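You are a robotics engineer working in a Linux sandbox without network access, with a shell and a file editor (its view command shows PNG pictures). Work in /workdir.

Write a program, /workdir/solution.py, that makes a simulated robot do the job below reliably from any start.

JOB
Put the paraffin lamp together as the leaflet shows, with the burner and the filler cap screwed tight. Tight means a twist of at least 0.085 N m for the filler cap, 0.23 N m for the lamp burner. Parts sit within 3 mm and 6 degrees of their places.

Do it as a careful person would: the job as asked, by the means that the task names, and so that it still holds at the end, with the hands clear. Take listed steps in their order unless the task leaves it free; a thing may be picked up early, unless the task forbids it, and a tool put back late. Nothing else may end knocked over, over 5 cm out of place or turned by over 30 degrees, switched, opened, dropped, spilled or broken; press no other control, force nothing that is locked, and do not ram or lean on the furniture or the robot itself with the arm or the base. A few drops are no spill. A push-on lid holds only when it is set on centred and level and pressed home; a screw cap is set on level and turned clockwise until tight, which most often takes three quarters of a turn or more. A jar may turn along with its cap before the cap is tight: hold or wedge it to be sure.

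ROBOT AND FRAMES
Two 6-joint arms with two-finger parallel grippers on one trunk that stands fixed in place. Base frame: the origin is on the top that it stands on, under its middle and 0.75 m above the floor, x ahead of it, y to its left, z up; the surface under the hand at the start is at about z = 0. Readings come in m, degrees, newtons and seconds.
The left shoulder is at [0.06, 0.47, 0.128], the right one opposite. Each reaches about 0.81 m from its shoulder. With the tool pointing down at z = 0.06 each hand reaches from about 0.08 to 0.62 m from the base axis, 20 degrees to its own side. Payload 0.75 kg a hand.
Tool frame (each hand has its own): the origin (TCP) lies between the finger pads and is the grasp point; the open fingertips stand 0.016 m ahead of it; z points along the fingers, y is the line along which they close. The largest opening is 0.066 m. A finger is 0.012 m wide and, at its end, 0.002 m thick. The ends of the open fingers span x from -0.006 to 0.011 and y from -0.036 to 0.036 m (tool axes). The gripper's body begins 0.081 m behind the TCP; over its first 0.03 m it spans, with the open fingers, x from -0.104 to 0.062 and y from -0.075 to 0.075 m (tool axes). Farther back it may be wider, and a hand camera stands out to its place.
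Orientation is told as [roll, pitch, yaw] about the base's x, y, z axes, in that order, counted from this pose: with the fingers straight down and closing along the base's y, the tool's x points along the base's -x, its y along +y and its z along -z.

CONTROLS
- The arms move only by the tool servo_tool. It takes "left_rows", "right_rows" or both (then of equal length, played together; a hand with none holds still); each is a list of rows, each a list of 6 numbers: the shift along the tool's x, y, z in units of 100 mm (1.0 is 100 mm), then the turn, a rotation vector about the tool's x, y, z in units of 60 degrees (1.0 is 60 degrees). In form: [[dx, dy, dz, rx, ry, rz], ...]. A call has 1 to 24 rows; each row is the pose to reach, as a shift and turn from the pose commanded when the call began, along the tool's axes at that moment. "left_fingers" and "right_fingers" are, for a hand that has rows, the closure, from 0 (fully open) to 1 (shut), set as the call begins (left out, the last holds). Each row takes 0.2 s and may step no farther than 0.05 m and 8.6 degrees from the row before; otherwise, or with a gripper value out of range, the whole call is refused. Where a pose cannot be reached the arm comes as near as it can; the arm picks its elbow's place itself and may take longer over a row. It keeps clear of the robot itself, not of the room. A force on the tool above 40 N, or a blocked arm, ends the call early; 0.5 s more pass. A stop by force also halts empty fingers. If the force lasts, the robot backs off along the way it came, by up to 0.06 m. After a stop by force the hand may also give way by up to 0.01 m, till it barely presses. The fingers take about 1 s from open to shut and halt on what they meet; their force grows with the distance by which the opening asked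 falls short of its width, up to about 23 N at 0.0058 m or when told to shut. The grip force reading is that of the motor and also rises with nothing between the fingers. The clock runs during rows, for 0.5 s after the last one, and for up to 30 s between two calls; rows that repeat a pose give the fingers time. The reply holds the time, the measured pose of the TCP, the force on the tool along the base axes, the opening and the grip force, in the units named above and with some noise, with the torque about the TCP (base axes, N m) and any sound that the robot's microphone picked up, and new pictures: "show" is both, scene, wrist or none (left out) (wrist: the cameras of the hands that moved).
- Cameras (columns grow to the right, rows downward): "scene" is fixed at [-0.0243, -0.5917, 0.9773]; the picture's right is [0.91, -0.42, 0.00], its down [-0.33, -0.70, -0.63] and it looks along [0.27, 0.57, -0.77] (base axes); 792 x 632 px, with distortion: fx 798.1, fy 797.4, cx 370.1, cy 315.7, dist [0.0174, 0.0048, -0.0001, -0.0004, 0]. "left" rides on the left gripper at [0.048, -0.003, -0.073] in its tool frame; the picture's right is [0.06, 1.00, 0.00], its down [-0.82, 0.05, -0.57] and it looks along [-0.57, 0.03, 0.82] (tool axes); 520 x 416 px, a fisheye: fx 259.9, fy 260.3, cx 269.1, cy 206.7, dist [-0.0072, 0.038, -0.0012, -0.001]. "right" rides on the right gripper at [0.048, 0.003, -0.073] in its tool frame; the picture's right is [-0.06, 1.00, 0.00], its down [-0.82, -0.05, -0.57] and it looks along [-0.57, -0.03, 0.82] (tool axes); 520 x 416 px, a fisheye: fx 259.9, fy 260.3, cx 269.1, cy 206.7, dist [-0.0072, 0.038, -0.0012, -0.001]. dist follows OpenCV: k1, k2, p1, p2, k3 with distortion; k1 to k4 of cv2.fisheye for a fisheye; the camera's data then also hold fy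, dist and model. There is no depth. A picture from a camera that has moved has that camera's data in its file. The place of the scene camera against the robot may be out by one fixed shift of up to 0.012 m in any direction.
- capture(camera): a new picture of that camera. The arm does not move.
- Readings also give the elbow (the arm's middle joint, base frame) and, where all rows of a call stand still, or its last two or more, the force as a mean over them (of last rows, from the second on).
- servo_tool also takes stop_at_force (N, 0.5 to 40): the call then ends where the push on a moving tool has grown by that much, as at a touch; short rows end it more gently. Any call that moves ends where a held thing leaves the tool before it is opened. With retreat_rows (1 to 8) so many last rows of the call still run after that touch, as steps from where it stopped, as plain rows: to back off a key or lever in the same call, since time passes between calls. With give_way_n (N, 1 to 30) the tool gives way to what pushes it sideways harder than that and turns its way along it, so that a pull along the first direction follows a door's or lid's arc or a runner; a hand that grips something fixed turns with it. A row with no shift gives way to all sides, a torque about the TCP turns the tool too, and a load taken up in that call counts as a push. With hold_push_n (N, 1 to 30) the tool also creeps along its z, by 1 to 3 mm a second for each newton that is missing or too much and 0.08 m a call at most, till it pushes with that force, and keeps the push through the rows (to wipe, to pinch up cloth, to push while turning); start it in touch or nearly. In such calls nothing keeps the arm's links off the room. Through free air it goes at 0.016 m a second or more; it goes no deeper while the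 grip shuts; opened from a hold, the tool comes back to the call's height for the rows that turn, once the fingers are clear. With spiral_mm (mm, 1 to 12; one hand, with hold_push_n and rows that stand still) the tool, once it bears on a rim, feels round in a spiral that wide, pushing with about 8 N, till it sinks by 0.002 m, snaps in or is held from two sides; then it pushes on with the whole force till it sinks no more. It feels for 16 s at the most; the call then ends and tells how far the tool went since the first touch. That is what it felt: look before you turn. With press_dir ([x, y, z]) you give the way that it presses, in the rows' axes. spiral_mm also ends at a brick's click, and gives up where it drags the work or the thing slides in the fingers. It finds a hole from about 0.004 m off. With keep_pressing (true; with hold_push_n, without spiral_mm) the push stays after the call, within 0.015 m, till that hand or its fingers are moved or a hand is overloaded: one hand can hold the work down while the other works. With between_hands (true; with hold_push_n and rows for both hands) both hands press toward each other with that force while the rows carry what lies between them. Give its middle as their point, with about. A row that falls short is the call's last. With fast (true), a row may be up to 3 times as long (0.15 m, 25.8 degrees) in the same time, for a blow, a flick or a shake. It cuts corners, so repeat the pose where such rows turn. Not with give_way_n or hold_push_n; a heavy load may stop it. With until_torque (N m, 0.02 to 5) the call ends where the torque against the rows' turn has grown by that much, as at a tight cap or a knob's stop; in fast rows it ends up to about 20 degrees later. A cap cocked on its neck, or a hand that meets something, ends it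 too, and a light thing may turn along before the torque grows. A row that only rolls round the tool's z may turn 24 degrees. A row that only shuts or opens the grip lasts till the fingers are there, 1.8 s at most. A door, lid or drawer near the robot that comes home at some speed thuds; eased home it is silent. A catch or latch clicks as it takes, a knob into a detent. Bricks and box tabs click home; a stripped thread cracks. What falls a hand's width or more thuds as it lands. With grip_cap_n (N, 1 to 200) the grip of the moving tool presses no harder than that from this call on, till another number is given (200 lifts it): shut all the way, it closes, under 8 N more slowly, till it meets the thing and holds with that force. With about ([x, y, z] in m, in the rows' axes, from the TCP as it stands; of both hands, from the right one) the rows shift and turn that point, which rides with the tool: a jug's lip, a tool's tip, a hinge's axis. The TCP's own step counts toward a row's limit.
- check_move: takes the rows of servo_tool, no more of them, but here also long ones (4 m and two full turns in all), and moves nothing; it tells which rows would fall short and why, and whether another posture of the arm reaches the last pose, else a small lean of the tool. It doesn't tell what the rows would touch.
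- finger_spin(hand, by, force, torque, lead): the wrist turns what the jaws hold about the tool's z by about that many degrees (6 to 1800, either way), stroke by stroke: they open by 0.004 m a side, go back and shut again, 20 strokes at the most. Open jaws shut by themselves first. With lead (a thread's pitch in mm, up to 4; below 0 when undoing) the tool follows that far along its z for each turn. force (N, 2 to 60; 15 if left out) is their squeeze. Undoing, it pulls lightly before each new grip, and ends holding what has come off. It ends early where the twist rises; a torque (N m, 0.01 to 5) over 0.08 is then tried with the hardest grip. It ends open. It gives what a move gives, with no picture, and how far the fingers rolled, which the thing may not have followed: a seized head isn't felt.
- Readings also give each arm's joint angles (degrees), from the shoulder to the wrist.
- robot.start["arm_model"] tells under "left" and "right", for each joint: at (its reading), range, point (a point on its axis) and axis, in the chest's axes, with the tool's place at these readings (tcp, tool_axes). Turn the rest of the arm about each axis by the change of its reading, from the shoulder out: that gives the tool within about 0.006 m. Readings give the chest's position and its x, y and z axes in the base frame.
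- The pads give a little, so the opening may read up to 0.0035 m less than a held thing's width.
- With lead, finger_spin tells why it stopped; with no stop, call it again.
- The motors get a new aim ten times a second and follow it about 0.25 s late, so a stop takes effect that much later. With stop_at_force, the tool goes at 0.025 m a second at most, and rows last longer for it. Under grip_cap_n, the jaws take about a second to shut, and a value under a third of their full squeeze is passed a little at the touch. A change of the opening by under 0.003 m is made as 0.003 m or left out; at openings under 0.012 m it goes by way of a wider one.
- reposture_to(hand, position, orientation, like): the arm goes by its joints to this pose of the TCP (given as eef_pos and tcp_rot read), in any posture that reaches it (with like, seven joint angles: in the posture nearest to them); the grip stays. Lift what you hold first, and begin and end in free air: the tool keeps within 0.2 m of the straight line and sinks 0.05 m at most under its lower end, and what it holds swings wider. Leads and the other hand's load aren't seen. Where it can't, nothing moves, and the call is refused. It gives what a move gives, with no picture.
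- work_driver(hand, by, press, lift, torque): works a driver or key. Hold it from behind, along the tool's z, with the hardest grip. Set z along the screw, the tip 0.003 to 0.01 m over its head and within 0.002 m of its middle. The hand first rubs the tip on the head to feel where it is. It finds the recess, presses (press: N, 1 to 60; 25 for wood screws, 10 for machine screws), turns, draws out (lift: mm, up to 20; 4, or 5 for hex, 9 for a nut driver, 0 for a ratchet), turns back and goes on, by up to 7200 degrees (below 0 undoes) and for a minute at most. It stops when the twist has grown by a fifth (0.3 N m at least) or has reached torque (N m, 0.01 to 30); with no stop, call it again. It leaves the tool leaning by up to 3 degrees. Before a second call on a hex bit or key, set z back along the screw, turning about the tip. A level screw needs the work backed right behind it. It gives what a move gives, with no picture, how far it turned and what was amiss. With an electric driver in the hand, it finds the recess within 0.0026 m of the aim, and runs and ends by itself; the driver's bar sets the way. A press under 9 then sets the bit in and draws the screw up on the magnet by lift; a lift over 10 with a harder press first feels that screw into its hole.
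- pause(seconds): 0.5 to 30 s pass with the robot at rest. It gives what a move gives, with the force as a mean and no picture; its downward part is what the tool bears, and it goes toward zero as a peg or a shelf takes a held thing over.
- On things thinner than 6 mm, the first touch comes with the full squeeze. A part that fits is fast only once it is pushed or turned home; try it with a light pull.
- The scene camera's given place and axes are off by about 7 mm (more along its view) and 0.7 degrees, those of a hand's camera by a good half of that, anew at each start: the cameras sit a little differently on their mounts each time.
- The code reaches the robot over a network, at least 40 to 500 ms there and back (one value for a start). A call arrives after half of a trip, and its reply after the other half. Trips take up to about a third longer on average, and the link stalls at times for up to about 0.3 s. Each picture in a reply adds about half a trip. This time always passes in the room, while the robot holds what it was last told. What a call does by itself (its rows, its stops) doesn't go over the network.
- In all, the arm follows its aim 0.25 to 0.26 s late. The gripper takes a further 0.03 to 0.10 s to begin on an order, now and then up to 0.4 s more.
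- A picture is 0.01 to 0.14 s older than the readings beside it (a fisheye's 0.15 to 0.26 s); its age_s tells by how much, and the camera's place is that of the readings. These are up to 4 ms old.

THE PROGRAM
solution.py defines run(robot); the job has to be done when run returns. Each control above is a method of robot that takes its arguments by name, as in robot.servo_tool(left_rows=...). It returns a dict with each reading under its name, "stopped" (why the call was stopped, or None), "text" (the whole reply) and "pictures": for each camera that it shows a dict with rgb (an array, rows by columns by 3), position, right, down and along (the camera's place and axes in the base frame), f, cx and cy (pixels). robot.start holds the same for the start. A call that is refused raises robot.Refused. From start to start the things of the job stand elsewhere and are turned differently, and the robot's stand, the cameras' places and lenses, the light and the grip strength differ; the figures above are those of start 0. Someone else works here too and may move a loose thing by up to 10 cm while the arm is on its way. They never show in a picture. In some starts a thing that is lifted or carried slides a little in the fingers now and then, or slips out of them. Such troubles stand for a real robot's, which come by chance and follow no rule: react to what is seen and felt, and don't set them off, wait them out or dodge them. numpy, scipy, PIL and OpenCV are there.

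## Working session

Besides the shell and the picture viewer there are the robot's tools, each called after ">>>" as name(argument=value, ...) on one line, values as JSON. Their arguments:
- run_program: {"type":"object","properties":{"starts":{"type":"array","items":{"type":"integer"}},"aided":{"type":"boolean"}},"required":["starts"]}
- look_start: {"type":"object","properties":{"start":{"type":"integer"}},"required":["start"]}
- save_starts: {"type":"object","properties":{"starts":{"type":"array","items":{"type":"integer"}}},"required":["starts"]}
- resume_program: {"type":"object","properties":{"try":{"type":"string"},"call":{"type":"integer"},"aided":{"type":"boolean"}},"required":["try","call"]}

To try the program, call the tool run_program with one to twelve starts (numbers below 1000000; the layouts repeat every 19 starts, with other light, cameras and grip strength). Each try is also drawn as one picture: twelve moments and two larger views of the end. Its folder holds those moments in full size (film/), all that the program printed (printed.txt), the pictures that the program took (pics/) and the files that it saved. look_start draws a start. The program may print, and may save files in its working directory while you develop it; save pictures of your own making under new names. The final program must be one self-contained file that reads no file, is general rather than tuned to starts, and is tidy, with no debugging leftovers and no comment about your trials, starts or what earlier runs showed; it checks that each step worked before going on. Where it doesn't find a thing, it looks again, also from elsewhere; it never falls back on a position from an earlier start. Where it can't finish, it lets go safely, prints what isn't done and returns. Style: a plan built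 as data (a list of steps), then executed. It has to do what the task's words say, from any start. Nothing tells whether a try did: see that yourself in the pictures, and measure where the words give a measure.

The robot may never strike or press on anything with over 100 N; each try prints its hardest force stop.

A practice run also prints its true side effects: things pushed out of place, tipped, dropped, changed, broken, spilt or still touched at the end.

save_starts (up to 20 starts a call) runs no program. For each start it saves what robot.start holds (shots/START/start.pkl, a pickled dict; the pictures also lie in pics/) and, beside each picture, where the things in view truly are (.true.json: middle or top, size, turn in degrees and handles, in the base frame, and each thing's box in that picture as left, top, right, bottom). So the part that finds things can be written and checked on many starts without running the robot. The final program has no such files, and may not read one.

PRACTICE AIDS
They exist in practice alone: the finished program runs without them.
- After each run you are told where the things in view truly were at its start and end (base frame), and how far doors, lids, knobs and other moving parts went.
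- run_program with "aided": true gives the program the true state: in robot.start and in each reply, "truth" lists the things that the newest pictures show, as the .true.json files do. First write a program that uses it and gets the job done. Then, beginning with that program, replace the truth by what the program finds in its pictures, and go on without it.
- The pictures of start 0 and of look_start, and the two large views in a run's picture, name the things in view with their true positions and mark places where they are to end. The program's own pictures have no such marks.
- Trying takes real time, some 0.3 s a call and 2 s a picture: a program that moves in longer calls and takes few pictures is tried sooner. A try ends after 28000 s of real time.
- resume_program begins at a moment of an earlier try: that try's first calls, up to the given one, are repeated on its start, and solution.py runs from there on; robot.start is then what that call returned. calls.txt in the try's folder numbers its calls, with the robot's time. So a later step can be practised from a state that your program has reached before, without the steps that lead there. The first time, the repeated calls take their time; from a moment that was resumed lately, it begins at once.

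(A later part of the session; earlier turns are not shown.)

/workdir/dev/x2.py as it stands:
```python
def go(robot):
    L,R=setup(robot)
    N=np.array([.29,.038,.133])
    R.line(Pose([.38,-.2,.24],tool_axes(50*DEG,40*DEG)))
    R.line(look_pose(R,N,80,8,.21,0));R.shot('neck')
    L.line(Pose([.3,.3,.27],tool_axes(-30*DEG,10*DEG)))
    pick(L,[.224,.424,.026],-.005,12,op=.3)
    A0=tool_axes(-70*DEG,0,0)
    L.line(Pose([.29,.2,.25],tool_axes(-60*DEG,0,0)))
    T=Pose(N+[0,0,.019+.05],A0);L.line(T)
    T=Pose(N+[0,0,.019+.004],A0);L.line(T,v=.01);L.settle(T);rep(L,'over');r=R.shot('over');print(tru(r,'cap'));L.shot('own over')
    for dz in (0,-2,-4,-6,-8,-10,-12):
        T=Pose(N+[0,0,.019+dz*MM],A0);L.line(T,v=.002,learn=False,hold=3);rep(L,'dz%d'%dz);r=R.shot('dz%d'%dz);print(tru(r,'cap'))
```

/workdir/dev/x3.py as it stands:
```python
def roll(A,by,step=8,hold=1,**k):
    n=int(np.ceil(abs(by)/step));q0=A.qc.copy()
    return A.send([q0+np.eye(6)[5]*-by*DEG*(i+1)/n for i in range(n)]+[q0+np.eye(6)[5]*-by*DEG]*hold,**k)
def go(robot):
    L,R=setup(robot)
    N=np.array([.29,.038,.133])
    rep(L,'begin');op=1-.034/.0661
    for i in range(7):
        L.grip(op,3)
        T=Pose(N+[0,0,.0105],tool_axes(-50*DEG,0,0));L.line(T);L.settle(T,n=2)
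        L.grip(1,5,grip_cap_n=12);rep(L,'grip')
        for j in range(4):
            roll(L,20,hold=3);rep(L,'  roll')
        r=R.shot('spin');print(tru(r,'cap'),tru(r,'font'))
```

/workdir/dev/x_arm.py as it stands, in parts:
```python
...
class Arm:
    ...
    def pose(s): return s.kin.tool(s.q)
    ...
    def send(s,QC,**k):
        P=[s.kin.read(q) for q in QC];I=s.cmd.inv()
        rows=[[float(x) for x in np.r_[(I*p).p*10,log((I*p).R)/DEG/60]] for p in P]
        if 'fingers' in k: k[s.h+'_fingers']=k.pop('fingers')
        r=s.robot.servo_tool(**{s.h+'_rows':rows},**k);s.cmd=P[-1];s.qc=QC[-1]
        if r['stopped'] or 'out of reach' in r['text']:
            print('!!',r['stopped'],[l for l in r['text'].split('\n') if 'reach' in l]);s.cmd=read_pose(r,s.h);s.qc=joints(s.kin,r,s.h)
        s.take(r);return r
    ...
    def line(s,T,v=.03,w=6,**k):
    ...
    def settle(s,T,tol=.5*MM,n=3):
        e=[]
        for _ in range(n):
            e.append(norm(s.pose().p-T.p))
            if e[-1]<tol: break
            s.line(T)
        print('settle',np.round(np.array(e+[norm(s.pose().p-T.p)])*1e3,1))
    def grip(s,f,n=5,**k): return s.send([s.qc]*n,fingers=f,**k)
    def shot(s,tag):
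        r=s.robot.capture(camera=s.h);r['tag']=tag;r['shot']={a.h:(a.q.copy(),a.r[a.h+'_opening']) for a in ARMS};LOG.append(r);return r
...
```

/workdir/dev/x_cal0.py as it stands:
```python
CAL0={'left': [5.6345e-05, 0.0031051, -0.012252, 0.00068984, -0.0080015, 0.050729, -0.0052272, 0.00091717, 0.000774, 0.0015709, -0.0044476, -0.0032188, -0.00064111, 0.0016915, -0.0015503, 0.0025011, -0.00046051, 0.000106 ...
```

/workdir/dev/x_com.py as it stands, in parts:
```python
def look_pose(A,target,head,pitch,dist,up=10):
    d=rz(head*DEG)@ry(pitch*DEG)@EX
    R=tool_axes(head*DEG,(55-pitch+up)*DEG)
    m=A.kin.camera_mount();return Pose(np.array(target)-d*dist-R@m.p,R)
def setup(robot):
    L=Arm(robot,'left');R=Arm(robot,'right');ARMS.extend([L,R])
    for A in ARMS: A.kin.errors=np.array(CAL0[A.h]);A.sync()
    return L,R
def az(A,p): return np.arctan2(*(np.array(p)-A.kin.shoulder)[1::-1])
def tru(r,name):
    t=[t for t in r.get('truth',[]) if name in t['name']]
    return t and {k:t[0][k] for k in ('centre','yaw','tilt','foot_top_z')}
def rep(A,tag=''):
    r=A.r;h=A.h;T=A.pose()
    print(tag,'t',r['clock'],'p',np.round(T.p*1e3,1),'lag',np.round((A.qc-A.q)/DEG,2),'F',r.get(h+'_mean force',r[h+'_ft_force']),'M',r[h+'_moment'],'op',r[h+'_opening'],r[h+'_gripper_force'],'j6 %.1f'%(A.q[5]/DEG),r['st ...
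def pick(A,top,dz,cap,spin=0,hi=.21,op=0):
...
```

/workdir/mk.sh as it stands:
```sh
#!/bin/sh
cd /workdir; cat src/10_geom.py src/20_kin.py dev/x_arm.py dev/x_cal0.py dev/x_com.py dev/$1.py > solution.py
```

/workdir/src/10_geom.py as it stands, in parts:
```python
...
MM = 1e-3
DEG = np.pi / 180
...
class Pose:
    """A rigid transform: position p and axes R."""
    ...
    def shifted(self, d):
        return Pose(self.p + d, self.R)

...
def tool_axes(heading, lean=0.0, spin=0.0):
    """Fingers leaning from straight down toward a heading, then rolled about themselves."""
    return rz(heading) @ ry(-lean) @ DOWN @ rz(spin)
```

>>> resume_program(try="007_start0", call=35, aided=true)

```text
start 0: the program ran to its end; ended at 173 s after 74 calls; force stops 0; side effects: ww lamp filler is still touched; picture: runs/009_start0/film.png
truly, at the start (base frame, m): round wick middle [0.223, 0.332, 0.039], turned 4.0 degrees; flame spreader middle [0.381, -0.257, 0.03], turned 115.0 degrees; shade ring middle [0.426, -0.089, 0.026], turned 64.0 degrees; lamp chimney middle [0.145, 0.314, 0.067], turned -162.0 degrees; opal lamp shade middle [0.38, 0.36, 0.052], turned -90.0 degrees; filler cap middle [0.224, 0.424, 0.019], turned 106.0 degrees; lamp burner middle [0.252, -0.054, 0.037], turned -79.0 degrees; khaki shorts middle [0.341, -0.424, 0.034], its own corners (two of the hem, then the upper outer ends) [[0.351, -0.378, 0.001], [0.222, -0.387, 0.001], [0.223, -0.491, 0.006], [0.371, -0.517, 0.002]], the middle of its top edge [0.265, -0.444, 0.001], 18% lying open; lamp font middle [0.29, 0.09, 0.095], turned -90.0 degrees; lamp board middle [0.32, 0.09, 0.012], turned -90.0 degrees; paraffin lamp leaflet middle [0.621, 0.318, 0.133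], turned -87.0 degrees
truly, at the end (base frame, m): round wick middle [0.223, 0.332, 0.039], turned 4.0 degrees; flame spreader middle [0.381, -0.257, 0.03], turned 115.0 degrees; shade ring middle [0.426, -0.089, 0.026], turned 64.0 degrees; lamp chimney middle [0.145, 0.314, 0.067], turned -162.0 degrees; opal lamp shade middle [0.38, 0.36, 0.052], turned -90.0 degrees; filler cap middle [0.288, 0.038, 0.13], turned -140.0 degrees; lamp burner middle [0.252, -0.054, 0.037], turned -79.0 degrees; lamp font middle [0.289, 0.09, 0.095], turned -91.0 degrees; lamp board middle [0.32, 0.09, 0.012], turned -90.0 degrees; khaki shorts middle [0.341, -0.424, 0.034], its own corners (two of the hem, then the upper outer ends) [[0.351, -0.378, 0.001], [0.222, -0.387, 0.001], [0.223, -0.491, 0.006], [0.371, -0.517, 0.002]], the middle of its top edge [0.265, -0.444, 0.001], 18% lying open; paraffin lamp leaflet middle [0.621, 0.318, 0.133], turned -87.0 degrees
144.3] lag [-0.08 -2.28 -0.1   0.   -0.26 -0.22] F [3.61, -7.95, 0.17] M [0.23, 0.06, 0.05] op 0.0244 10.6 j6 -31.5  []
  roll t 135.2 p [289.5  38.6 144.2] lag [-0.1  -2.22 -0.21  0.02 -0.14 -0.24] F [3.72, -8.17, -0.06] M [0.22, 0.05, 0.06] op 0.0244 10.7 j6 -51.5  []
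  roll t 137.1 p [289.4  38.5 144.1] lag [-0.07 -2.24 -0.2  -0.1  -0.14 -0.3 ] F [3.4, -8.07, -0.2] M [0.22, 0.05, 0.03] op 0.0244 10.5 j6 -71.4  []
{'centre': [0.289, 0.038, 0.131], 'yaw': 18.0, 'tilt': 0, 'foot_top_z': [0.124, 0.138]} {'centre': [0.289, 0.09, 0.095], 'yaw': -91.0, 'tilt': 0, 'foot_top_z': [0.012, 0.177]}
settle [2.3 1.5 1.9]
grip t 147.1 p [288.7  37.8 142. ] lag [-0.27 -2.54  0.13 -0.19 -0.22  0.09] F [3.81, -9.72, 0.34] M [0.18, 0.03, -0.02] op 0.0241 11.0 j6 8.2  []
  roll t 149.0 p [288.7  38.1 142.2] lag [-0.24 -2.41 -0.05 -0.22 -0.09 -0.48] F [0.07, -2.32, -1.25] M [-0.3, -0.06, 0.03] op 0.0241 10.9 j6 -11.2  []
  roll t 150.8 p [288.8  38.3 142.3] lag [-0.2  -2.32 -0.18 -0.25  0.03 -0.24] F [3.41, -8.88, -0.07] M [0.13, -0.03, 0.03] op 0.0238 10.5 j6 -31.4  []
  roll t 152.7 p [289.   38.4 142.1] lag [-0.2  -2.36 -0.15 -0.21 -0.   -0.24] F [2.76, -7.72, -0.22] M [0.14, 0.03, 0.03] op 0.0238 10.2 j6 -51.4  []
  roll t 154.5 p [289.   38.5 142.1] lag [-0.19 -2.32 -0.21 -0.22  0.05 -0.23] F [2.8, -8.28, -0.27] M [0.14, -0.02, 0.03] op 0.0238 10.5 j6 -71.4  []
{'centre': [0.289, 0.038, 0.131], 'yaw': -58.0, 'tilt': 0, 'foot_top_z': [0.124, 0.138]} {'centre': [0.289, 0.09, 0.095], 'yaw': -91.0, 'tilt': 0, 'foot_top_z': [0.012, 0.177]}
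settle [1.  1.  1.2]
grip t 165.1 p [288.   38.3 142.7] lag [-0.07 -2.2  -0.49  0.01  0.18  0.04] F [2.81, -5.64, -0.11] M [0.05, -0.01, 0.03] op 0.0238 11.3 j6 8.7  []
  roll t 167.0 p [288.1  38.5 142.7] lag [-0.01 -2.14 -0.59 -0.1   0.27 -0.19] F [2.02, -4.29, 0.14] M [0.06, -0.05, 0.07] op 0.0238 10.8 j6 -11.1  []
  roll t 168.8 p [288.1  38.7 142.7] lag [ 0.02 -2.14 -0.59 -0.13  0.21 -0.27] F [2.13, -5.06, -0.24] M [0.01, -0.05, 0.01] op 0.0238 11.1 j6 -31.0  []
  roll t 170.7 p [288.1  38.7 142.7] lag [ 0.02 -2.13 -0.6  -0.12  0.23 -0.27] F [0.09, -0.7, -1.98] M [-0.13, -0.1, 0.05] op 0.0238 11.3 j6 -51.0  []
  roll t 172.5 p [287.9  38.8 142.7] lag [ 0.   -2.15 -0.58 -0.13  0.15 -0.18] F [1.81, -4.33, -0.35] M [-0.03, -0.05, 0.03] op 0.0238 11.2 j6 -71.1  []
{'centre': [0.288, 0.038, 0.13], 'yaw': -140.0, 'tilt': 0, 'foot_top_z': [0.123, 0.137]} {'centre': [0.289, 0.09, 0.095], 'yaw': -91.0, 'tilt': 0, 'foot_top_z': [0.012, 0.177]}
```

```bash
cd /workdir && cut -c1-200 runs/009_start0/printed.txt | grep -v settle | head -32; tail -2 runs/009_start0/calls.txt
```

```text
begin t 51.0 p [289.8  37.5 142.3] lag [ 0.   -0.   -0.03 -0.    0.04  0.  ] F [-0.6, 0.2, 7.2] M [0.04, 0.05, -0.04] op 0.0241 10.1 j6 -11.8  []
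grip t 59.7 p [290.   37.8 147.2] lag [-0.22 -2.16 -0.36 -0.02 -0.31 -0.05] F [0.08, -1.38, -2.45] M [0.22, 0.17, 0.06] op 0.0238 10.6 j6 8.7  []
  roll t 61.5 p [290.1  37.7 147.4] lag [-0.23 -2.14 -0.36  0.   -0.27 -0.56] F [2.4, -5.44, 0.23] M [0.27, 0.17, 0.0] op 0.0238 10.7 j6 -10.8  []
  roll t 63.4 p [290.3  37.8 147.8] lag [-0.21 -2.03 -0.46  0.03 -0.15 -0.45] F [2.3, -5.28, 0.54] M [0.22, 0.16, 0.03] op 0.0238 10.9 j6 -30.9  []
  roll t 65.2 p [290.1  37.6 148.2] lag [-0.17 -2.01 -0.42 -0.15 -0.17  0.01] F [-0.83, -0.75, -2.15] M [-0.06, -0.11, 0.01] op 0.0238 10.6 j6 -51.3  []
  roll t 67.1 p [290.4  37.9 147.7] lag [-0.12 -1.98 -0.56 -0.17 -0.04 -0.03] F [-0.36, -0.95, -2.61] M [-0.15, -0.14, 0.02] op 0.0238 10.6 j6 -71.3  []
{'centre': [0.29, 0.038, 0.134], 'yaw': -24.0, 'tilt': 0, 'foot_top_z': [0.127, 0.141]} {'centre': [0.29, 0.09, 0.095], 'yaw': -90.0, 'tilt': 0, 'foot_top_z': [0.012, 0.177]}
grip t 77.4 p [290.1  38.  143.8] lag [-0.11 -2.22 -0.4   0.12  0.23 -0.1 ] F [3.23, -6.61, 0.29] M [-0.12, -0.04, 0.01] op 0.0244 10.7 j6 8.3  []
  roll t 79.3 p [290.1  38.  144.5] lag [-0.08 -2.17 -0.36  0.05  0.19 -0.27] F [1.37, -2.95, 0.14] M [-0.16, -0.13, 0.03] op 0.0244 10.9 j6 -11.6  []
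  roll t 81.2 p [290.1  38.1 144.9] lag [-0.07 -2.14 -0.32  0.03  0.12 -0.16] F [2.54, -5.53, 0.47] M [0.04, -0.05, 0.01] op 0.0244 10.7 j6 -31.7  []
  roll t 83.0 p [290.1  37.9 145.2] lag [-0.08 -2.18 -0.2   0.03  0.03 -0.27] F [2.65, -5.36, 0.15] M [0.02, -0.05, 0.02] op 0.0244 10.6 j6 -51.6  []
  roll t 84.8 p [290.1  38.1 145.5] lag [-0.07 -2.12 -0.25  0.04  0.04 -0.06] F [4.14, -8.15, 1.11] M [0.19, 0.05, 0.04] op 0.0244 10.8 j6 -71.8  []
{'centre': [0.29, 0.038, 0.134], 'yaw': -104.0, 'tilt': 1, 'foot_top_z': [0.127, 0.141]} {'centre': [0.29, 0.09, 0.095], 'yaw': -90.0, 'tilt': 0, 'foot_top_z': [0.012, 0.177]}
grip t 94.9 p [290.1  37.3 143.6] lag [ 0.12 -0.42 -0.7  -0.07  0.22  0.03] F [-4.02, 7.45, -0.42] M [-0.25, -0.15, -0.04] op 0.0241 11.0 j6 8.7  []
  roll t 96.8 p [290.   37.2 143.4] lag [ 0.02 -0.54 -0.51  0.12  0.01 -0.58] F [-2.1, 4.47, 0.81] M [-0.09, 0.09, 0.04] op 0.0241 10.7 j6 -10.7  []
  roll t 98.6 p [289.9  37.1 143.3] lag [ 0.   -0.57 -0.49  0.13 -0.01 -0.3 ] F [-1.64, 3.7, 1.28] M [-0.11, 0.07, 0.07] op 0.0241 10.9 j6 -31.0  []
  roll t 100.5 p [289.8  36.9 143.4] lag [ 0.02 -0.59 -0.43  0.03 -0.03 -0.38] F [-3.26, 5.16, 0.64] M [-0.15, -0.03, 0.06] op 0.0241 11.1 j6 -50.9  []
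  roll t 102.3 p [289.4  36.7 143.2] lag [-0.02 -0.65 -0.37  0.01 -0.11 -0.32] F [-2.9, 4.89, 1.54] M [-0.15, 0.03, 0.04] op 0.0241 10.3 j6 -71.0  []
{'centre': [0.29, 0.038, 0.132], 'yaw': 179.0, 'tilt': 0, 'foot_top_z': [0.125, 0.139]} {'centre': [0.29, 0.09, 0.095], 'yaw': -90.0, 'tilt': 0, 'foot_top_z': [0.012, 0.177]}
grip t 112.2 p [289.7  37.9 144.3] lag [ 0.11 -0.31 -0.82 -0.06  0.25 -0.05] F [-2.33, 5.68, 0.79] M [-0.1, 0.14, -0.03] op 0.0238 10.9 j6 8.3  []
  roll t 114.0 p [289.7  37.9 144.1] lag [ 0.07 -0.46 -0.59  0.05 -0.02 -0.7 ] F [-1.28, 3.33, 1.2] M [-0.05, 0.13, 0.08] op 0.0238 11.6 j6 -11.1  []
  roll t 115.9 p [289.8  37.9 143.9] lag [ 0.1  -0.5  -0.57 -0.   -0.03 -0.37] F [1.11, -1.01, 5.79] M [0.29, 0.12, 0.02] op 0.0238 11.3 j6 -31.4  []
  roll t 117.7 p [290.   37.9 143.8] lag [ 0.09 -0.49 -0.61  0.07  0.04 -0.18] F [1.09, -0.62, 5.76] M [0.28, 0.14, 0.03] op 0.0238 10.8 j6 -51.6  []
  roll t 119.6 p [290.   37.8 143.8] lag [ 0.06 -0.53 -0.54  0.14 -0.02 -0.42] F [-1.14, 3.36, 0.76] M [0.01, 0.06, 0.02] op 0.0238 10.6 j6 -71.3  []
{'centre': [0.29, 0.038, 0.131], 'yaw': 99.0, 'tilt': 0, 'foot_top_z': [0.124, 0.138]} {'centre': [0.29, 0.09, 0.095], 'yaw': -90.0, 'tilt': 0, 'foot_top_z': [0.012, 0.177]}
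grip t 129.7 p [289.4  38.3 144.4] lag [-0.14 -2.32 -0.02  0.06 -0.3  -0.18] F [3.71, -7.78, 0.04] M [0.24, 0.08, -0.01] op 0.0244 10.7 j6 8.5  []
  roll t 131.5 p [289.6  38.5 144.3] lag [-0.11 -2.29 -0.08  0.05 -0.25 -0.45] F [3.49, -7.5, -0.01] M [0.22, 0.04, 0.0] op 0.0244 10.4 j6 -11.2  []
  roll t 133.3 p [289.6  38.6 144.3] lag [-0.08 -2.28 -0.1   0.   -0.26 -0.22] F [3.61, -7.95, 0.17] M [0.23, 0.06, 0.05] op 0.0244 10.6 j6 -31.5  []
  roll t 135.2 p [289.5  38.6 144.2] lag [-0.1  -2.22 -0.21  0.02 -0.14 -0.24] F [3.72, -8.17, -0.06] M [0.22, 0.05, 0.06] op 0.0244 10.7 j6 -51.5  []
  roll t 137.1 p [289.4  38.5 144.1] lag [-0.07 -2.24 -0.2  -0.1  -0.14 -0.3 ] F [3.4, -8.07, -0.2] M [0.22, 0.05, 0.03] op 0.0244 10.5 j6 -71.4  []
{'centre': [0.289, 0.038, 0.131], 'yaw': 18.0, 'tilt': 0, 'foot_top_z': [0.124, 0.138]} {'centre': [0.289, 0.09, 0.095], 'yaw': -91.0, 'tilt': 0, 'foot_top_z': [0.012, 0.177]}
grip t 147.1 p [288.7  37.8 142. ] lag [-0.27 -2.54  0.13 -0.19 -0.22  0.09] F [3.81, -9.72, 0.34] M [0.18, 0.03, -0.02] op 0.0241 11.0 j6 8.2  []
108 172.5 s servo_tool
109 172.7 s capture
```

```bash
cd /workdir && sed -i 's/for i in range(7)/for i in range(5)/; s/N+\[0,0,.0105\]/N+[0,0,.0085]/' dev/x3.py && sed -i "s/'lag',np.round((A.qc-A.q)\/DEG,2)/'lag',np.round((A.qc-A.q)\/DEG,1)[:5],np.round((A.qc-A.q)[5]\/DEG,2)/" dev/x_com.py && ./mk.sh x3
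```

```text
(no output)
```

>>> resume_program(try="009_start0", call=109, aided=true)

```text
start 0: the program ran to its end; ended at 264 s after 54 calls; force stops 0; side effects: ww lamp filler is still touched; picture: runs/010_start0/film.png
truly, at the start (base frame, m): round wick middle [0.223, 0.332, 0.039], turned 4.0 degrees; flame spreader middle [0.381, -0.257, 0.03], turned 115.0 degrees; shade ring middle [0.426, -0.089, 0.026], turned 64.0 degrees; lamp chimney middle [0.145, 0.314, 0.067], turned -162.0 degrees; opal lamp shade middle [0.38, 0.36, 0.052], turned -90.0 degrees; filler cap middle [0.224, 0.424, 0.019], turned 106.0 degrees; lamp burner middle [0.252, -0.054, 0.037], turned -79.0 degrees; khaki shorts middle [0.341, -0.424, 0.034], its own corners (two of the hem, then the upper outer ends) [[0.351, -0.378, 0.001], [0.222, -0.387, 0.001], [0.223, -0.491, 0.006], [0.371, -0.517, 0.002]], the middle of its top edge [0.265, -0.444, 0.001], 18% lying open; lamp font middle [0.29, 0.09, 0.095], turned -90.0 degrees; lamp board middle [0.32, 0.09, 0.012], turned -90.0 degrees; paraffin lamp leaflet middle [0.621, 0.318, 0.133], turned -87.0 degrees
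truly, at the end (base frame, m): round wick middle [0.223, 0.332, 0.039], turned 4.0 degrees; flame spreader middle [0.381, -0.257, 0.03], turned 115.0 degrees; shade ring middle [0.426, -0.089, 0.026], turned 64.0 degrees; lamp chimney middle [0.145, 0.314, 0.067], turned -162.0 degrees; opal lamp shade middle [0.38, 0.36, 0.052], turned -90.0 degrees; filler cap middle [0.289, 0.038, 0.128], turned -104.0 degrees; lamp burner middle [0.271, -0.123, 0.037], turned -81.0 degrees; lamp font middle [0.29, 0.09, 0.095], turned -91.0 degrees; lamp board middle [0.32, 0.09, 0.012], turned -90.0 degrees; khaki shorts middle [0.341, -0.424, 0.034], its own corners (two of the hem, then the upper outer ends) [[0.351, -0.378, 0.001], [0.222, -0.387, 0.001], [0.223, -0.491, 0.006], [0.371, -0.517, 0.002]], the middle of its top edge [0.265, -0.444, 0.001], 18% lying open; paraffin lamp leaflet middle [0.621, 0.318, 0.133], turned -87.0 degrees
.2, 0.02, 0.04] op 0.0244 10.1 j6 -11.1  []
  roll t 224.8 p [288.8  37.8 142.6] lag [-0.  -0.5 -0.6  0.1 -0.1] -0.31 F [-1.22, 2.14, 3.29] M [0.23, 0.04, 0.03] op 0.0244 10.3 j6 -31.0  []
  roll t 226.6 p [288.9  37.8 142.5] lag [ 0.  -0.5 -0.6  0.1 -0. ] -0.08 F [-1.97, 3.86, 0.78] M [0.09, -0.05, 0.02] op 0.0244 10.9 j6 -51.2  []
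  roll t 228.5 p [288.9  37.7 142.4] lag [ 0.  -0.5 -0.6  0.1 -0. ] -0.28 F [-2.21, 4.15, 0.71] M [0.09, -0.04, 0.04] op 0.0244 10.3 j6 -71.0  []
{'centre': [0.289, 0.038, 0.129], 'yaw': -15.0, 'tilt': 0, 'foot_top_z': [0.122, 0.136]} {'centre': [0.289, 0.09, 0.095], 'yaw': -91.0, 'tilt': 0, 'foot_top_z': [0.012, 0.177]}
settle [0.8 1.1 1.1]
grip t 238.4 p [289.3  37.2 142.7] lag [ 0.1 -0.3 -0.8 -0.3  0.2] 0.16 F [-3.13, 4.98, 0.43] M [-0.04, 0.08, -0.01] op 0.0244 10.0 j6 8.1  []
  roll t 240.2 p [289.1  37.  142.6] lag [ 0.  -0.3 -0.7 -0.2  0.2] -0.38 F [-3.31, 5.15, 0.43] M [-0.12, 0.05, 0.02] op 0.0244 10.2 j6 -11.3  []
  roll t 242.1 p [288.8  36.9 142.5] lag [-0.  -0.3 -0.7 -0.1  0.2] -0.27 F [-3.24, 5.55, 1.04] M [-0.13, 0.14, 0.07] op 0.0244 9.9 j6 -31.4  []
  roll t 243.9 p [288.5  36.7 141.9] lag [-0.1 -0.4 -0.8 -0.2  0.2] -0.4 F [-1.7, 1.96, 2.59] M [0.04, 0.12, 0.05] op 0.0244 10.3 j6 -51.3  []
  roll t 246.3 p [288.1  36.7 141.8] lag [-0.1 -0.4 -0.8 -0.2  0.2] -0.51 F [-4.57, 6.0, 0.06] M [-0.12, -0.01, 0.12] op 0.0241 11.6 j6 -71.2  []
{'centre': [0.289, 0.038, 0.128], 'yaw': -93.0, 'tilt': 0, 'foot_top_z': [0.121, 0.135]} {'centre': [0.29, 0.09, 0.095], 'yaw': -91.0, 'tilt': 0, 'foot_top_z': [0.012, 0.177]}
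settle [1.  1.7 1.2]
grip t 256.6 p [290.4  35.9 142. ] lag [ 0.1 -0.4 -0.6  0.1  0.1] -0.02 F [-2.45, 5.31, 0.86] M [0.0, 0.03, -0.01] op 0.0238 10.8 j6 8.8  []
  roll t 258.4 p [289.8  35.3 141.9] lag [-0.  -0.5 -0.5  0.1 -0.1] -0.64 F [-3.29, 5.31, 0.19] M [0.11, 0.13, 0.18] op 0.0241 11.3 j6 -10.6  []
  roll t 260.3 p [288.8  34.9 141.9] lag [-0.1 -0.4 -0.6  0.1  0. ] -1.05 F [-3.12, 4.05, 0.54] M [-0.05, 0.05, 0.16] op 0.0238 11.0 j6 -30.2  []
  roll t 262.1 p [287.3  33.6 141.6] lag [-0.3 -0.5 -0.5 -0.1  0.1] -0.5 F [-3.89, 2.71, 1.57] M [-0.02, -0.02, 0.11] op 0.0241 12.0 j6 -50.7  []
  roll t 264.0 p [285.2  33.3 141.6] lag [-0.4 -0.5 -0.5 -0.5 -0.2] -0.62 F [-6.92, 6.65, -0.04] M [-0.28, 0.01, 0.17] op 0.0241 12.3 j6 -70.6  []
{'centre': [0.289, 0.038, 0.128], 'yaw': -104.0, 'tilt': 0, 'foot_top_z': [0.121, 0.135]} {'centre': [0.29, 0.09, 0.095], 'yaw': -91.0, 'tilt': 0, 'foot_top_z': [0.012, 0.177]}
```

```bash
cd /workdir && cut -c1-200 runs/010_start0/printed.txt | grep -v settle | head -14; tail -2 runs/010_start0/calls.txt
```

```text
begin t 175.8 p [287.4  38.5 142.5] lag [-0.1 -0.   0.   0.1 -0. ] 0.02 F [-0.1, 0.2, 5.2] M [0.23, 0.09, 0.0] op 0.0238 11.3 j6 -71.1  []
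grip t 186.3 p [288.2  36.7 139.8] lag [-0.3 -2.5 -0.  -0.3  0.2] 0.15 F [5.3, -13.39, 0.45] M [0.23, 0.05, 0.04] op 0.0244 10.7 j6 8.6  []
  roll t 188.2 p [288.   36.8 140. ] lag [-0.3 -2.5  0.  -0.3  0.1] -0.36 F [0.69, -4.99, -0.31] M [-0.28, -0.05, 0.07] op 0.0244 10.3 j6 -10.9  []
  roll t 190.0 p [287.6  37.2 140.1] lag [-0.3 -2.4 -0.1 -0.3  0. ] -0.26 F [0.95, -6.0, -0.06] M [-0.3, -0.13, 0.05] op 0.0244 11.0 j6 -31.0  []
  roll t 191.8 p [287.7  37.4 140.2] lag [-0.3 -2.4 -0.1 -0.2 -0. ] -0.59 F [2.95, -9.93, 0.08] M [0.14, 0.18, 0.08] op 0.0244 10.2 j6 -50.7  []
  roll t 193.7 p [287.8  37.6 140. ] lag [-0.3 -2.4 -0.1 -0.1 -0. ] -0.6 F [3.04, -10.42, 0.03] M [0.16, 0.21, 0.05] op 0.0244 10.4 j6 -70.7  []
{'centre': [0.289, 0.039, 0.13], 'yaw': 139.0, 'tilt': 0, 'foot_top_z': [0.123, 0.137]} {'centre': [0.289, 0.09, 0.095], 'yaw': -91.0, 'tilt': 0, 'foot_top_z': [0.012, 0.178]}
grip t 203.6 p [288.7  37.6 139.5] lag [-0.  -0.5 -0.1  0.  -0. ] 0.26 F [2.6, -5.14, 7.5] M [0.26, 0.08, -0.05] op 0.0241 11.0 j6 8.5  []
  roll t 205.4 p [288.5  37.7 139.5] lag [-0.  -0.4 -0.1 -0.   0. ] -0.43 F [-0.41, -0.88, 6.74] M [0.23, -0.05, 0.13] op 0.0238 10.4 j6 -10.8  []
  roll t 207.3 p [288.4  37.9 139.5] lag [ 0.  -0.4 -0.2 -0.1  0. ] -0.69 F [1.38, -4.29, 9.85] M [0.26, 0.05, 0.11] op 0.0238 10.6 j6 -30.5  []
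  roll t 209.2 p [288.4  37.9 139.6] lag [ 0.  -0.4 -0.1 -0.1 -0. ] -0.72 F [-0.97, -0.26, 6.78] M [0.23, -0.13, 0.17] op 0.0235 11.4 j6 -50.5  []
  roll t 211.0 p [288.4  38.1 139.6] lag [ 0.  -0.4 -0.2 -0.1 -0.1] -0.7 F [-0.42, -0.21, 6.46] M [0.12, -0.11, 0.23] op 0.0235 11.4 j6 -70.5  []
{'centre': [0.289, 0.038, 0.129], 'yaw': 66.0, 'tilt': 0, 'foot_top_z': [0.122, 0.136]} {'centre': [0.289, 0.09, 0.095], 'yaw': -91.0, 'tilt': 0, 'foot_top_z': [0.012, 0.177]}
grip t 221.1 p [288.7  37.8 142.8] lag [-0.  -0.5 -0.6  0.2 -0.1] -0.32 F [-4.72, 8.97, -0.45] M [-0.24, -0.03, 0.01] op 0.0244 10.5 j6 9.0  []
162 264.0 s servo_tool
163 264.1 s capture
```

```bash
cd /workdir && cat >> dev/x_com.py <<'EOF'
def roll(A,by,step=8,hold=1,**k):
    n=int(np.ceil(abs(by)/step));q0=A.qc.copy()
    return A.send([q0+np.eye(6)[5]*-by*DEG*(i+1)/n for i in range(n)]+[q0+np.eye(6)[5]*-by*DEG]*hold,**k)
EOF
cat > dev/x3.py <<'EOF'
def go(robot):
    L,R=setup(robot)
    N=np.array([.289,.038,.133])
    rep(L,'begin');op=1-.036/.0661
    for cap in (16,200):
        L.grip(op,3)
        T=Pose(N+[0,0,.0085],tool_axes(-60*DEG,0,0));L.line(T);L.settle(T,n=2)
        L.grip(1,6,grip_cap_n=cap);rep(L,'grip')
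        for j in range(8):
            roll(L,3,hold=2);rep(L,'  roll')
        r=R.shot('spin');print(tru(r,'cap'),tru(r,'font'))
    L.grip(op,3);L.line(T.shifted([0,0,.1]))
    L.line(Pose([.3,.3,.27],tool_axes(-30*DEG,10*DEG)))
    G=pick(L,[.223,.332,.065],.002,10,op=.2)
    F=np.array([.29,.09,.177]);A0=tool_axes(-60*DEG,0,0)
    T=Pose(F+[0,0,.051+.03],A0);L.line(Pose([.25,.25,.27],A0));L.line(T)
    T=Pose(F+[0,0,.051+.004],A0);L.line(T,v=.01);L.settle(T);rep(L,'over');r=R.shot('over');print(tru(r,'wick'),tru(r,'font'));L.shot('own over')
    for dz in (-3,-10,-20,-30,-40,-48,-52,-56,-60,-64):
        T=Pose(F+[0,0,.051+dz*MM],A0);L.line(T,v=.003,learn=False,hold=2);rep(L,'dz%d'%dz);r=R.shot('dz%d'%dz);print(tru(r,'wick'))
EOF
./mk.sh x3
```

```text
(no output)
```

>>> resume_program(try="010_start0", call=163, aided=true)

```text
start 0: the program ran to its end; ended at 360 s after 75 calls; force stops 0; side effects: ww lamp wick is still touched; picture: runs/011_start0/film.png
truly, at the start (base frame, m): round wick middle [0.223, 0.332, 0.039], turned 4.0 degrees; flame spreader middle [0.381, -0.257, 0.03], turned 115.0 degrees; shade ring middle [0.426, -0.089, 0.026], turned 64.0 degrees; lamp chimney middle [0.145, 0.314, 0.067], turned -162.0 degrees; opal lamp shade middle [0.38, 0.36, 0.052], turned -90.0 degrees; filler cap middle [0.224, 0.424, 0.019], turned 106.0 degrees; lamp burner middle [0.252, -0.054, 0.037], turned -79.0 degrees; khaki shorts middle [0.341, -0.424, 0.034], its own corners (two of the hem, then the upper outer ends) [[0.351, -0.378, 0.001], [0.222, -0.387, 0.001], [0.223, -0.491, 0.006], [0.371, -0.517, 0.002]], the middle of its top edge [0.265, -0.444, 0.001], 18% lying open; lamp font middle [0.29, 0.09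, 0.095], turned -90.0 degrees; lamp board middle [0.32, 0.09, 0.012], turned -90.0 degrees; paraffin lamp leaflet middle [0.621, 0.318, 0.133], turned -87.0 degrees
truly, at the end (base frame, m): round wick middle [0.291, 0.089, 0.147], turned -16.0 degrees; flame spreader middle [0.381, -0.257, 0.03], turned 115.0 degrees; shade ring middle [0.426, -0.089, 0.026], turned 64.0 degrees; lamp chimney middle [0.145, 0.314, 0.067], turned -162.0 degrees; opal lamp shade middle [0.38, 0.36, 0.052], turned -90.0 degrees; filler cap middle [0.289, 0.037, 0.128], turned -104.0 degrees; lamp burner middle [0.271, -0.123, 0.037], turned -81.0 degrees; lamp font middle [0.29, 0.089, 0.095], turned -91.0 degrees; lamp board middle [0.32, 0.09, 0.012], turned -90.0 degrees; khaki shorts middle [0.341, -0.424, 0.034], its own corners (two of the hem, then the upper outer ends) [[0.351, -0.378, 0.001], [0.222, -0.387, 0.001], [0.223, -0.491, 0.006], [0.371, -0.517, 0.002]], the middle of its top edge [0.265, -0.444, 0.001], 18% lying open; paraffin lamp leaflet middle [0.621, 0.318, 0.133], turned -87.0 degrees
0287 7.9 j6 -4.9  []
{'centre': [0.291, 0.089, 0.206], 'yaw': -16.0, 'tilt': 0, 'foot_top_z': [0.179, 0.232]} {'centre': [0.29, 0.089, 0.095], 'yaw': -91.0, 'tilt': 0, 'foot_top_z': [0.012, 0.177]}
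dz-3 t 343.2 p [290.   89.8 225.7] lag [ 0.1 -2.3  0.1  0.2 -0.3] -0.06 F [7.22, -11.24, 4.4] M [0.27, 0.07, 0.01] op 0.0287 8.2 j6 -4.4  []
{'centre': [0.291, 0.089, 0.201], 'yaw': -15.0, 'tilt': 0, 'foot_top_z': [0.174, 0.227]}
dz-10 t 345.1 p [289.9  89.9 219.8] lag [-0.2 -2.2  0.2  0.1 -0.4] -0.16 F [5.7, -10.37, 4.61] M [0.28, 0.15, 0.03] op 0.0287 8.5 j6 -4.6  []
{'centre': [0.291, 0.089, 0.195], 'yaw': -15.0, 'tilt': 0, 'foot_top_z': [0.169, 0.222]}
dz-20 t 347.2 p [289.9  89.8 209.2] lag [-0.1 -2.1 -0.   0.  -0.2] -0.22 F [6.08, -10.6, 4.23] M [0.25, 0.09, 0.01] op 0.0287 8.2 j6 -4.6  []
{'centre': [0.291, 0.089, 0.184], 'yaw': -15.0, 'tilt': 0, 'foot_top_z': [0.158, 0.211]}
dz-30 t 349.2 p [289.6  90.2 198.3] lag [-0.1 -2.1 -0.3 -0.2 -0.1] -0.23 F [6.15, -11.1, 3.3] M [0.19, 0.16, 0.03] op 0.0287 8.3 j6 -4.6  []
{'centre': [0.29, 0.089, 0.174], 'yaw': -15.0, 'tilt': 0, 'foot_top_z': [0.147, 0.2]}
dz-40 t 351.3 p [289.8  90.1 189.6] lag [-0.1 -0.2  0.  -0.2 -0.3] -0.21 F [-0.95, -1.72, 4.95] M [0.21, 0.15, 0.0] op 0.0287 8.7 j6 -4.6  []
{'centre': [0.291, 0.089, 0.165], 'yaw': -15.0, 'tilt': 0, 'foot_top_z': [0.138, 0.191]}
dz-48 t 353.4 p [289.7  89.8 181.1] lag [ 0.1 -0.2 -0.  -0.  -0.2] -0.15 F [0.73, -1.63, 3.84] M [0.17, 0.19, 0.04] op 0.0287 7.9 j6 -4.7  []
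{'centre': [0.291, 0.089, 0.156], 'yaw': -16.0, 'tilt': 0, 'foot_top_z': [0.13, 0.183]}
dz-52 t 355.0 p [289.8  89.7 176.3] lag [-0.2 -0.2 -0.2  0.2  0. ] -0.13 F [0.5, -2.08, 4.21] M [0.24, 0.13, 0.03] op 0.0287 8.2 j6 -4.7  []
{'centre': [0.291, 0.089, 0.152], 'yaw': -16.0, 'tilt': 0, 'foot_top_z': [0.125, 0.178]}
dz-56 t 356.7 p [290.   89.5 173.4] lag [-0.2 -0.2  0.   0.2 -0.2] -0.13 F [0.42, -1.13, 4.41] M [0.28, 0.11, 0.04] op 0.0287 8.1 j6 -4.7  []
{'centre': [0.291, 0.089, 0.149], 'yaw': -16.0, 'tilt': 0, 'foot_top_z': [0.122, 0.175]}
dz-60 t 358.4 p [290.   89.4 171.3] lag [-0.2 -0.1  0.3  0.1 -0.4] 0.02 F [1.39, -4.86, 13.8] M [0.33, 0.09, -0.01] op 0.0287 8.5 j6 -4.8  []
{'centre': [0.291, 0.089, 0.147], 'yaw': -16.0, 'tilt': 0, 'foot_top_z': [0.12, 0.173]}
dz-64 t 360.2 p [290.   89.4 171.3] lag [-0.1  0.2  0.5 -0.1 -0.6] 0.29 F [1.23, -3.57, 16.68] M [0.24, 0.12, -0.05] op 0.0287 8.5 j6 -4.8  []
{'centre': [0.291, 0.089, 0.147], 'yaw': -16.0, 'tilt': 0, 'foot_top_z': [0.12, 0.173]}
```

```bash
cd /workdir && cut -c1-200 runs/011_start0/printed.txt | grep -v settle | head -26; tail -2 runs/011_start0/calls.txt
```

```text
begin t 267.3 p [285.2  33.4 141.7] lag [-0.  -0.   0.   0.1 -0. ] 0.04 F [-0.7, 1.6, 7.1] M [-0.02, -0.02, 0.01] op 0.0241 12.1 j6 -70.8  []
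grip t 277.9 p [288.7  38.3 141.8] lag [-0.2 -2.1 -0.2  0.1 -0. ] -0.08 F [4.57, -9.4, 1.07] M [0.27, 0.05, 0.01] op 0.0235 13.6 j6 -1.5  []
  roll t 279.1 p [288.6  38.4 141.7] lag [-0.1 -2.  -0.3  0.   0.1] -0.75 F [5.36, -12.42, 3.33] M [0.28, 0.08, 0.19] op 0.0235 14.2 j6 -3.8  []
  roll t 280.4 p [288.5  38.8 141.7] lag [-0.1 -1.9 -0.5 -0.   0.1] -0.8 F [3.84, -8.91, 2.08] M [0.15, -0.01, 0.21] op 0.0238 13.6 j6 -6.7  []
  roll t 281.6 p [288.5  38.9 141.8] lag [-0.1 -1.9 -0.4  0.   0.1] -0.82 F [0.98, -3.43, 0.09] M [0.08, 0.01, 0.22] op 0.0238 14.2 j6 -9.7  []
  roll t 282.9 p [288.5  39.3 141.8] lag [-0.1 -2.  -0.4 -0.  -0.1] -0.88 F [0.9, -3.43, -0.25] M [0.06, -0.01, 0.2] op 0.0241 15.1 j6 -12.7  []
  roll t 284.1 p [288.3  39.9 141.8] lag [-0.  -1.9 -0.6 -0.1 -0. ] -0.84 F [0.83, -2.32, -0.13] M [0.09, -0.03, 0.21] op 0.0241 15.1 j6 -15.7  []
  roll t 285.5 p [288.6  40.7 141.9] lag [-0.  -1.8 -0.6  0.  -0.2] -0.41 F [-0.39, 1.73, 0.03] M [-0.06, 0.02, 0.1] op 0.0238 13.7 j6 -19.1  []
  roll t 286.7 p [288.7  41.2 141.8] lag [ 0.  -1.8 -0.6 -0.  -0.3] -0.87 F [-0.6, 1.48, 0.17] M [-0.02, 0.0, 0.18] op 0.0235 13.2 j6 -21.7  []
  roll t 288.0 p [288.7  41.5 141.9] lag [ 0.  -1.9 -0.5  0.1 -0.5] -1.0 F [-2.15, 3.28, -1.32] M [0.21, 0.21, 0.2] op 0.0235 13.5 j6 -24.5  []
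{'centre': [0.289, 0.038, 0.128], 'yaw': -104.0, 'tilt': 0, 'foot_top_z': [0.121, 0.135]} {'centre': [0.29, 0.09, 0.095], 'yaw': -91.0, 'tilt': 0, 'foot_top_z': [0.012, 0.177]}
grip t 295.9 p [288.2  39.  141.2] lag [-0.2 -2.3 -0.3 -0.   0.2] 0.01 F [6.0, -12.41, 1.04] M [0.31, 0.15, -0.01] op 0.0232 22.6 j6 -1.4  []
  roll t 297.1 p [288.2  39.1 141.3] lag [-0.1 -2.2 -0.3 -0.1  0.1] -0.96 F [3.35, -8.63, -0.14] M [0.1, -0.02, 0.19] op 0.0232 23.5 j6 -3.4  []
  roll t 298.4 p [288.1  39.2 141.4] lag [-0.2 -2.2 -0.3 -0.1  0.1] -1.08 F [3.09, -8.41, -0.17] M [0.04, -0.02, 0.27] op 0.0235 23.0 j6 -6.3  []
  roll t 299.6 p [288.   39.7 141.3] lag [-0.1 -2.2 -0.4 -0.1  0.1] -1.14 F [2.67, -7.24, 0.04] M [0.06, -0.04, 0.25] op 0.0235 23.2 j6 -9.2  []
  roll t 300.9 p [287.9  40.2 141.2] lag [-0.  -2.2 -0.4 -0.3 -0.1] -1.06 F [1.97, -5.43, 0.05] M [0.22, 0.25, 0.25] op 0.0235 23.1 j6 -12.3  []
  roll t 302.1 p [288.2  40.6 141.4] lag [-0.1 -2.2 -0.4 -0.1 -0.1] -0.38 F [1.8, -4.59, 0.4] M [-0.2, -0.12, 0.05] op 0.0235 22.7 j6 -16.0  []
  roll t 303.4 p [288.4  41.1 141.3] lag [-0.  -2.2 -0.4 -0.  -0.2] -0.77 F [0.9, -2.69, 0.07] M [-0.11, 0.02, 0.05] op 0.0232 22.7 j6 -18.6  []
  roll t 304.6 p [288.4  41.4 141.4] lag [-0.1 -2.2 -0.4  0.1 -0.3] -1.05 F [1.72, -3.76, 0.66] M [-0.03, 0.03, 0.2] op 0.0229 22.8 j6 -21.3  []
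  roll t 305.9 p [288.7  42.  141.3] lag [-0.  -2.1 -0.5  0.1 -0.3] -0.77 F [0.88, -0.84, 0.29] M [0.31, 0.17, 0.21] op 0.0229 23.2 j6 -24.6  []
{'centre': [0.289, 0.037, 0.128], 'yaw': -104.0, 'tilt': 0, 'foot_top_z': [0.121, 0.135]} {'centre': [0.29, 0.089, 0.095], 'yaw': -91.0, 'tilt': 0, 'foot_top_z': [0.012, 0.177]}
gripped t 328.5 p [222.1 332.4  62.4] lag [ 0.1 -1.   0.  -0.  -0.2] 0.17 F [4.09, -3.64, -0.32] M [0.05, -0.01, -0.07] op 0.0287 8.1 j6 -3.8  []
over t 341.4 p [289.9  90.3 230.3] lag [ 0.1 -0.2 -0.4 -0.1  0.1] 0.03 F [1.3, -0.4, 3.3] M [0.11, 0.08, 0.01] op 0.0287 7.9 j6 -4.9  []
{'centre': [0.291, 0.089, 0.206], 'yaw': -16.0, 'tilt': 0, 'foot_top_z': [0.179, 0.232]} {'centre': [0.29, 0.089, 0.095], 'yaw': -91.0, 'tilt': 0, 'foot_top_z': [0.012, 0.177]}
dz-3 t 343.2 p [290.   89.8 225.7] lag [ 0.1 -2.3  0.1  0.2 -0.3] -0.06 F [7.22, -11.24, 4.4] M [0.27, 0.07, 0.01] op 0.0287 8.2 j6 -4.4  []
{'centre': [0.291, 0.089, 0.201], 'yaw': -15.0, 'tilt': 0, 'foot_top_z': [0.174, 0.227]}
237 360.2 s servo_tool
238 360.4 s capture
```

```bash
cd /workdir && cat >> dev/x_com.py <<'EOF'
def put(A,G,hi=.21,op=0):
    H=Pose([G.p[0],G.p[1],hi],G.R)
    if A.line(H) is None: A.line(Pose(H.p,tool_axes(az(A,G.p),20*DEG,0)))
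    A.line(G.shifted([0,0,.015]));A.line(G.shifted([0,0,-.001]),v=.004,learn=False);A.grip(op);A.line(G.shifted([0,0,.04]),v=.01)
    if A.line(H) is None: A.line(Pose(H.p,tool_axes(az(A,G.p),20*DEG,0)))
EOF
cat > dev/x3.py <<'EOF'
def go(robot):
    L,R=setup(robot)
    L.grip(.3,4);T=L.pose();L.line(T.shifted([0,0,.09]),v=.015);L.line(Pose([.25,.25,.27],T.R))
    R.line(R.pose().shifted([0,-.08,.05]));R.line(Pose([.27,-.14,.22],tool_axes(55*DEG,10*DEG)))
    G=pick(R,[.271,-.123,.062],-.004,20,hi=.15)
    P=np.array([.205,-.035,.062]);put(R,Pose([P[0],P[1],G.p[2]],tool_axes(az(R,P),0,0)),hi=.15)
    R.line(Pose([.3,-.2,.2],tool_axes(55*DEG,30*DEG)))
    F=np.array([.29,.089,.177])
    R.line(look_pose(R,F,80,8,.25,0));r=R.shot('relay');b=tru(r,'burner');print(b)
    R.line(R.pose().shifted([0,-.1,0]))
    L.line(Pose([.2,.1,.26],tool_axes(-70*DEG,10*DEG)))
    G=pick(L,(b['centre'][:2] if b else [.205,-.035])+[.062],-.004,20,hi=.25)
    A0=tool_axes(-60*DEG,0,0);T=Pose(F+[0,0,.054+.015],A0);L.line(T)
    R.line(look_pose(R,F,80,8,.25,0))
    T=Pose(F+[0,0,.054+.004],A0);L.line(T,v=.01);L.settle(T);rep(L,'over');r=R.shot('over');print(tru(r,'burner'),tru(r,'font'));L.shot('own over')
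    for dz in (-5,-15,-25,-35,-43,-48,-52,-56,-60):
        T=Pose(F+[0,0,.054+dz*MM],A0);L.line(T,v=.003,learn=False,hold=2);rep(L,'dz%d'%dz);r=R.shot('dz%d'%dz);print(tru(r,'burner'))
EOF
./mk.sh x3
```

```text
(no output)
```

>>> resume_program(try="011_start0", call=238, aided=true)

```text
start 0: the program ran to its end; ended at 456 s after 66 calls; force stops 0; side effects: ww lamp burner is still touched; picture: runs/012_start0/film.png
truly, at the start (base frame, m): round wick middle [0.223, 0.332, 0.039], turned 4.0 degrees; flame spreader middle [0.381, -0.257, 0.03], turned 115.0 degrees; shade ring middle [0.426, -0.089, 0.026], turned 64.0 degrees; lamp chimney middle [0.145, 0.314, 0.067], turned -162.0 degrees; opal lamp shade middle [0.38, 0.36, 0.052], turned -90.0 degrees; filler cap middle [0.224, 0.424, 0.019], turned 106.0 degrees; lamp burner middle [0.252, -0.054, 0.037], turned -79.0 degrees; khaki shorts middle [0.341, -0.424, 0.034], its own corners (two of the hem, then the upper outer ends) [[0.351, -0.378, 0.001], [0.222, -0.387, 0.001], [0.223, -0.491, 0.006], [0.371, -0.517, 0.002]], the middle of its top edge [0.265, -0.444, 0.001], 18% lying open; lamp font middle [0.29, 0.09, 0.095], turned -90.0 degrees; lamp board middle [0.32, 0.09, 0.012], turned -90.0 degrees; paraffin lamp leaflet middle [0.621, 0.318, 0.133], turned -87.0 degrees
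truly, at the end (base frame, m): round wick middle [0.291, 0.089, 0.147], turned -15.0 degrees; flame spreader middle [0.381, -0.257, 0.03], turned 115.0 degrees; shade ring middle [0.426, -0.089, 0.026], turned 64.0 degrees; lamp chimney middle [0.145, 0.314, 0.067], turned -162.0 degrees; opal lamp shade middle [0.38, 0.36, 0.052], turned -90.0 degrees; filler cap middle [0.289, 0.037, 0.128], turned -104.0 degrees; lamp burner middle [0.289, 0.089, 0.149], turned -54.0 degrees; lamp font middle [0.29, 0.089, 0.095], turned -91.0 degrees; lamp board middle [0.32, 0.09, 0.012], turned -90.0 degrees; khaki shorts middle [0.341, -0.424, 0.034], its own corners (two of the hem, then the upper outer ends) [[0.351, -0.378, 0.001], [0.222, -0.387, 0.001], [0.223, -0.491, 0.006], [0.371, -0.517, 0.002]], the middle of its top edge [0.265, -0.444, 0.001], 18% lying open; paraffin lamp leaflet middle [0.621, 0.318, 0.133], turned -87.0 degrees
.24, 0.11, 0.04] op 0.0574 18.0 j6 -3.7  []
infeasible left [ 0.206 -0.035  0.25 ]
settle [1.  1.7 1.1 0.4]
over t 438.5 p [290.1  88.6 235.2] lag [-0.1 -0.5 -0.7  0.1  0.3] -0.12 F [-6.7, 8.8, -6.7] M [-0.16, -0.2, 0.02] op 0.0571 17.3 j6 -4.8  []
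{'centre': [0.29, 0.087, 0.206], 'yaw': -54.0, 'tilt': 0, 'foot_top_z': [0.181, 0.232]} {'centre': [0.29, 0.089, 0.095], 'yaw': -91.0, 'tilt': 0, 'foot_top_z': [0.012, 0.177]}
dz-5 t 440.7 p [289.5  90.2 225.7] lag [-0.1 -2.2 -0.2  0.  -0.1] 0.0 F [6.92, -11.49, 3.71] M [0.23, 0.11, -0.02] op 0.0571 17.6 j6 -4.5  []
{'centre': [0.29, 0.088, 0.197], 'yaw': -54.0, 'tilt': 0, 'foot_top_z': [0.172, 0.222]}
dz-15 t 442.8 p [289.8  90.1 216.6] lag [ 0.3 -2.4  0.2 -0.2 -0.5] -0.12 F [7.18, -10.63, 3.51] M [0.25, 0.08, 0.01] op 0.0571 18.1 j6 -4.8  []
{'centre': [0.29, 0.088, 0.188], 'yaw': -54.0, 'tilt': 0, 'foot_top_z': [0.163, 0.213]}
dz-25 t 444.8 p [289.7  89.5 207.1] lag [ 0.2 -2.4  0.3  0.  -0.4] 0.11 F [5.2, -7.81, 1.38] M [-0.12, 0.0, 0.0] op 0.0571 17.9 j6 -4.7  []
{'centre': [0.29, 0.088, 0.179], 'yaw': -54.0, 'tilt': 0, 'foot_top_z': [0.153, 0.204]}
dz-35 t 446.9 p [289.4  89.1 197.4] lag [ 0.1 -2.3  0.3  0.1 -0.4] -0.06 F [6.57, -10.09, 2.68] M [0.22, 0.08, 0.01] op 0.0571 17.9 j6 -4.8  []
{'centre': [0.289, 0.087, 0.169], 'yaw': -55.0, 'tilt': 0, 'foot_top_z': [0.144, 0.194]}
dz-43 t 449.0 p [289.3  89.7 188. ] lag [-0.1 -0.3 -0.1  0.1 -0.1] 0.02 F [1.01, -2.25, 3.06] M [0.25, 0.04, -0.05] op 0.0571 17.9 j6 -4.6  []
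{'centre': [0.29, 0.088, 0.159], 'yaw': -54.0, 'tilt': 0, 'foot_top_z': [0.134, 0.184]}
dz-48 t 450.6 p [289.8  89.7 184.3] lag [-0.1 -0.3  0.1  0.1 -0.2] -0.27 F [0.6, -1.95, 3.16] M [0.23, 0.07, 0.04] op 0.0571 17.6 j6 -4.6  []
{'centre': [0.29, 0.088, 0.156], 'yaw': -54.0, 'tilt': 0, 'foot_top_z': [0.13, 0.181]}
dz-52 t 452.3 p [289.6  89.6 179. ] lag [-0.1 -0.3 -0.2  0.1  0.1] -0.3 F [1.1, -1.48, 3.03] M [0.25, 0.07, 0.01] op 0.0574 18.4 j6 -4.6  []
{'centre': [0.29, 0.088, 0.15], 'yaw': -54.0, 'tilt': 1, 'foot_top_z': [0.125, 0.176]}
dz-56 t 454.0 p [289.3  90.3 177.7] lag [-0.1 -0.3  0.3  0.  -0.7] -0.14 F [0.63, -1.7, 13.39] M [0.37, 0.08, 0.01] op 0.0571 18.2 j6 -4.8  []
{'centre': [0.289, 0.089, 0.149], 'yaw': -54.0, 'tilt': 0, 'foot_top_z': [0.124, 0.174]}
dz-60 t 455.8 p [289.2  90.2 177.8] lag [ 0.2  0.1  0.6 -0.  -1. ] 0.2 F [0.81, -0.05, 16.36] M [0.28, 0.42, -0.06] op 0.0571 17.5 j6 -4.8  []
{'centre': [0.289, 0.089, 0.149], 'yaw': -54.0, 'tilt': 0, 'foot_top_z': [0.124, 0.174]}
```

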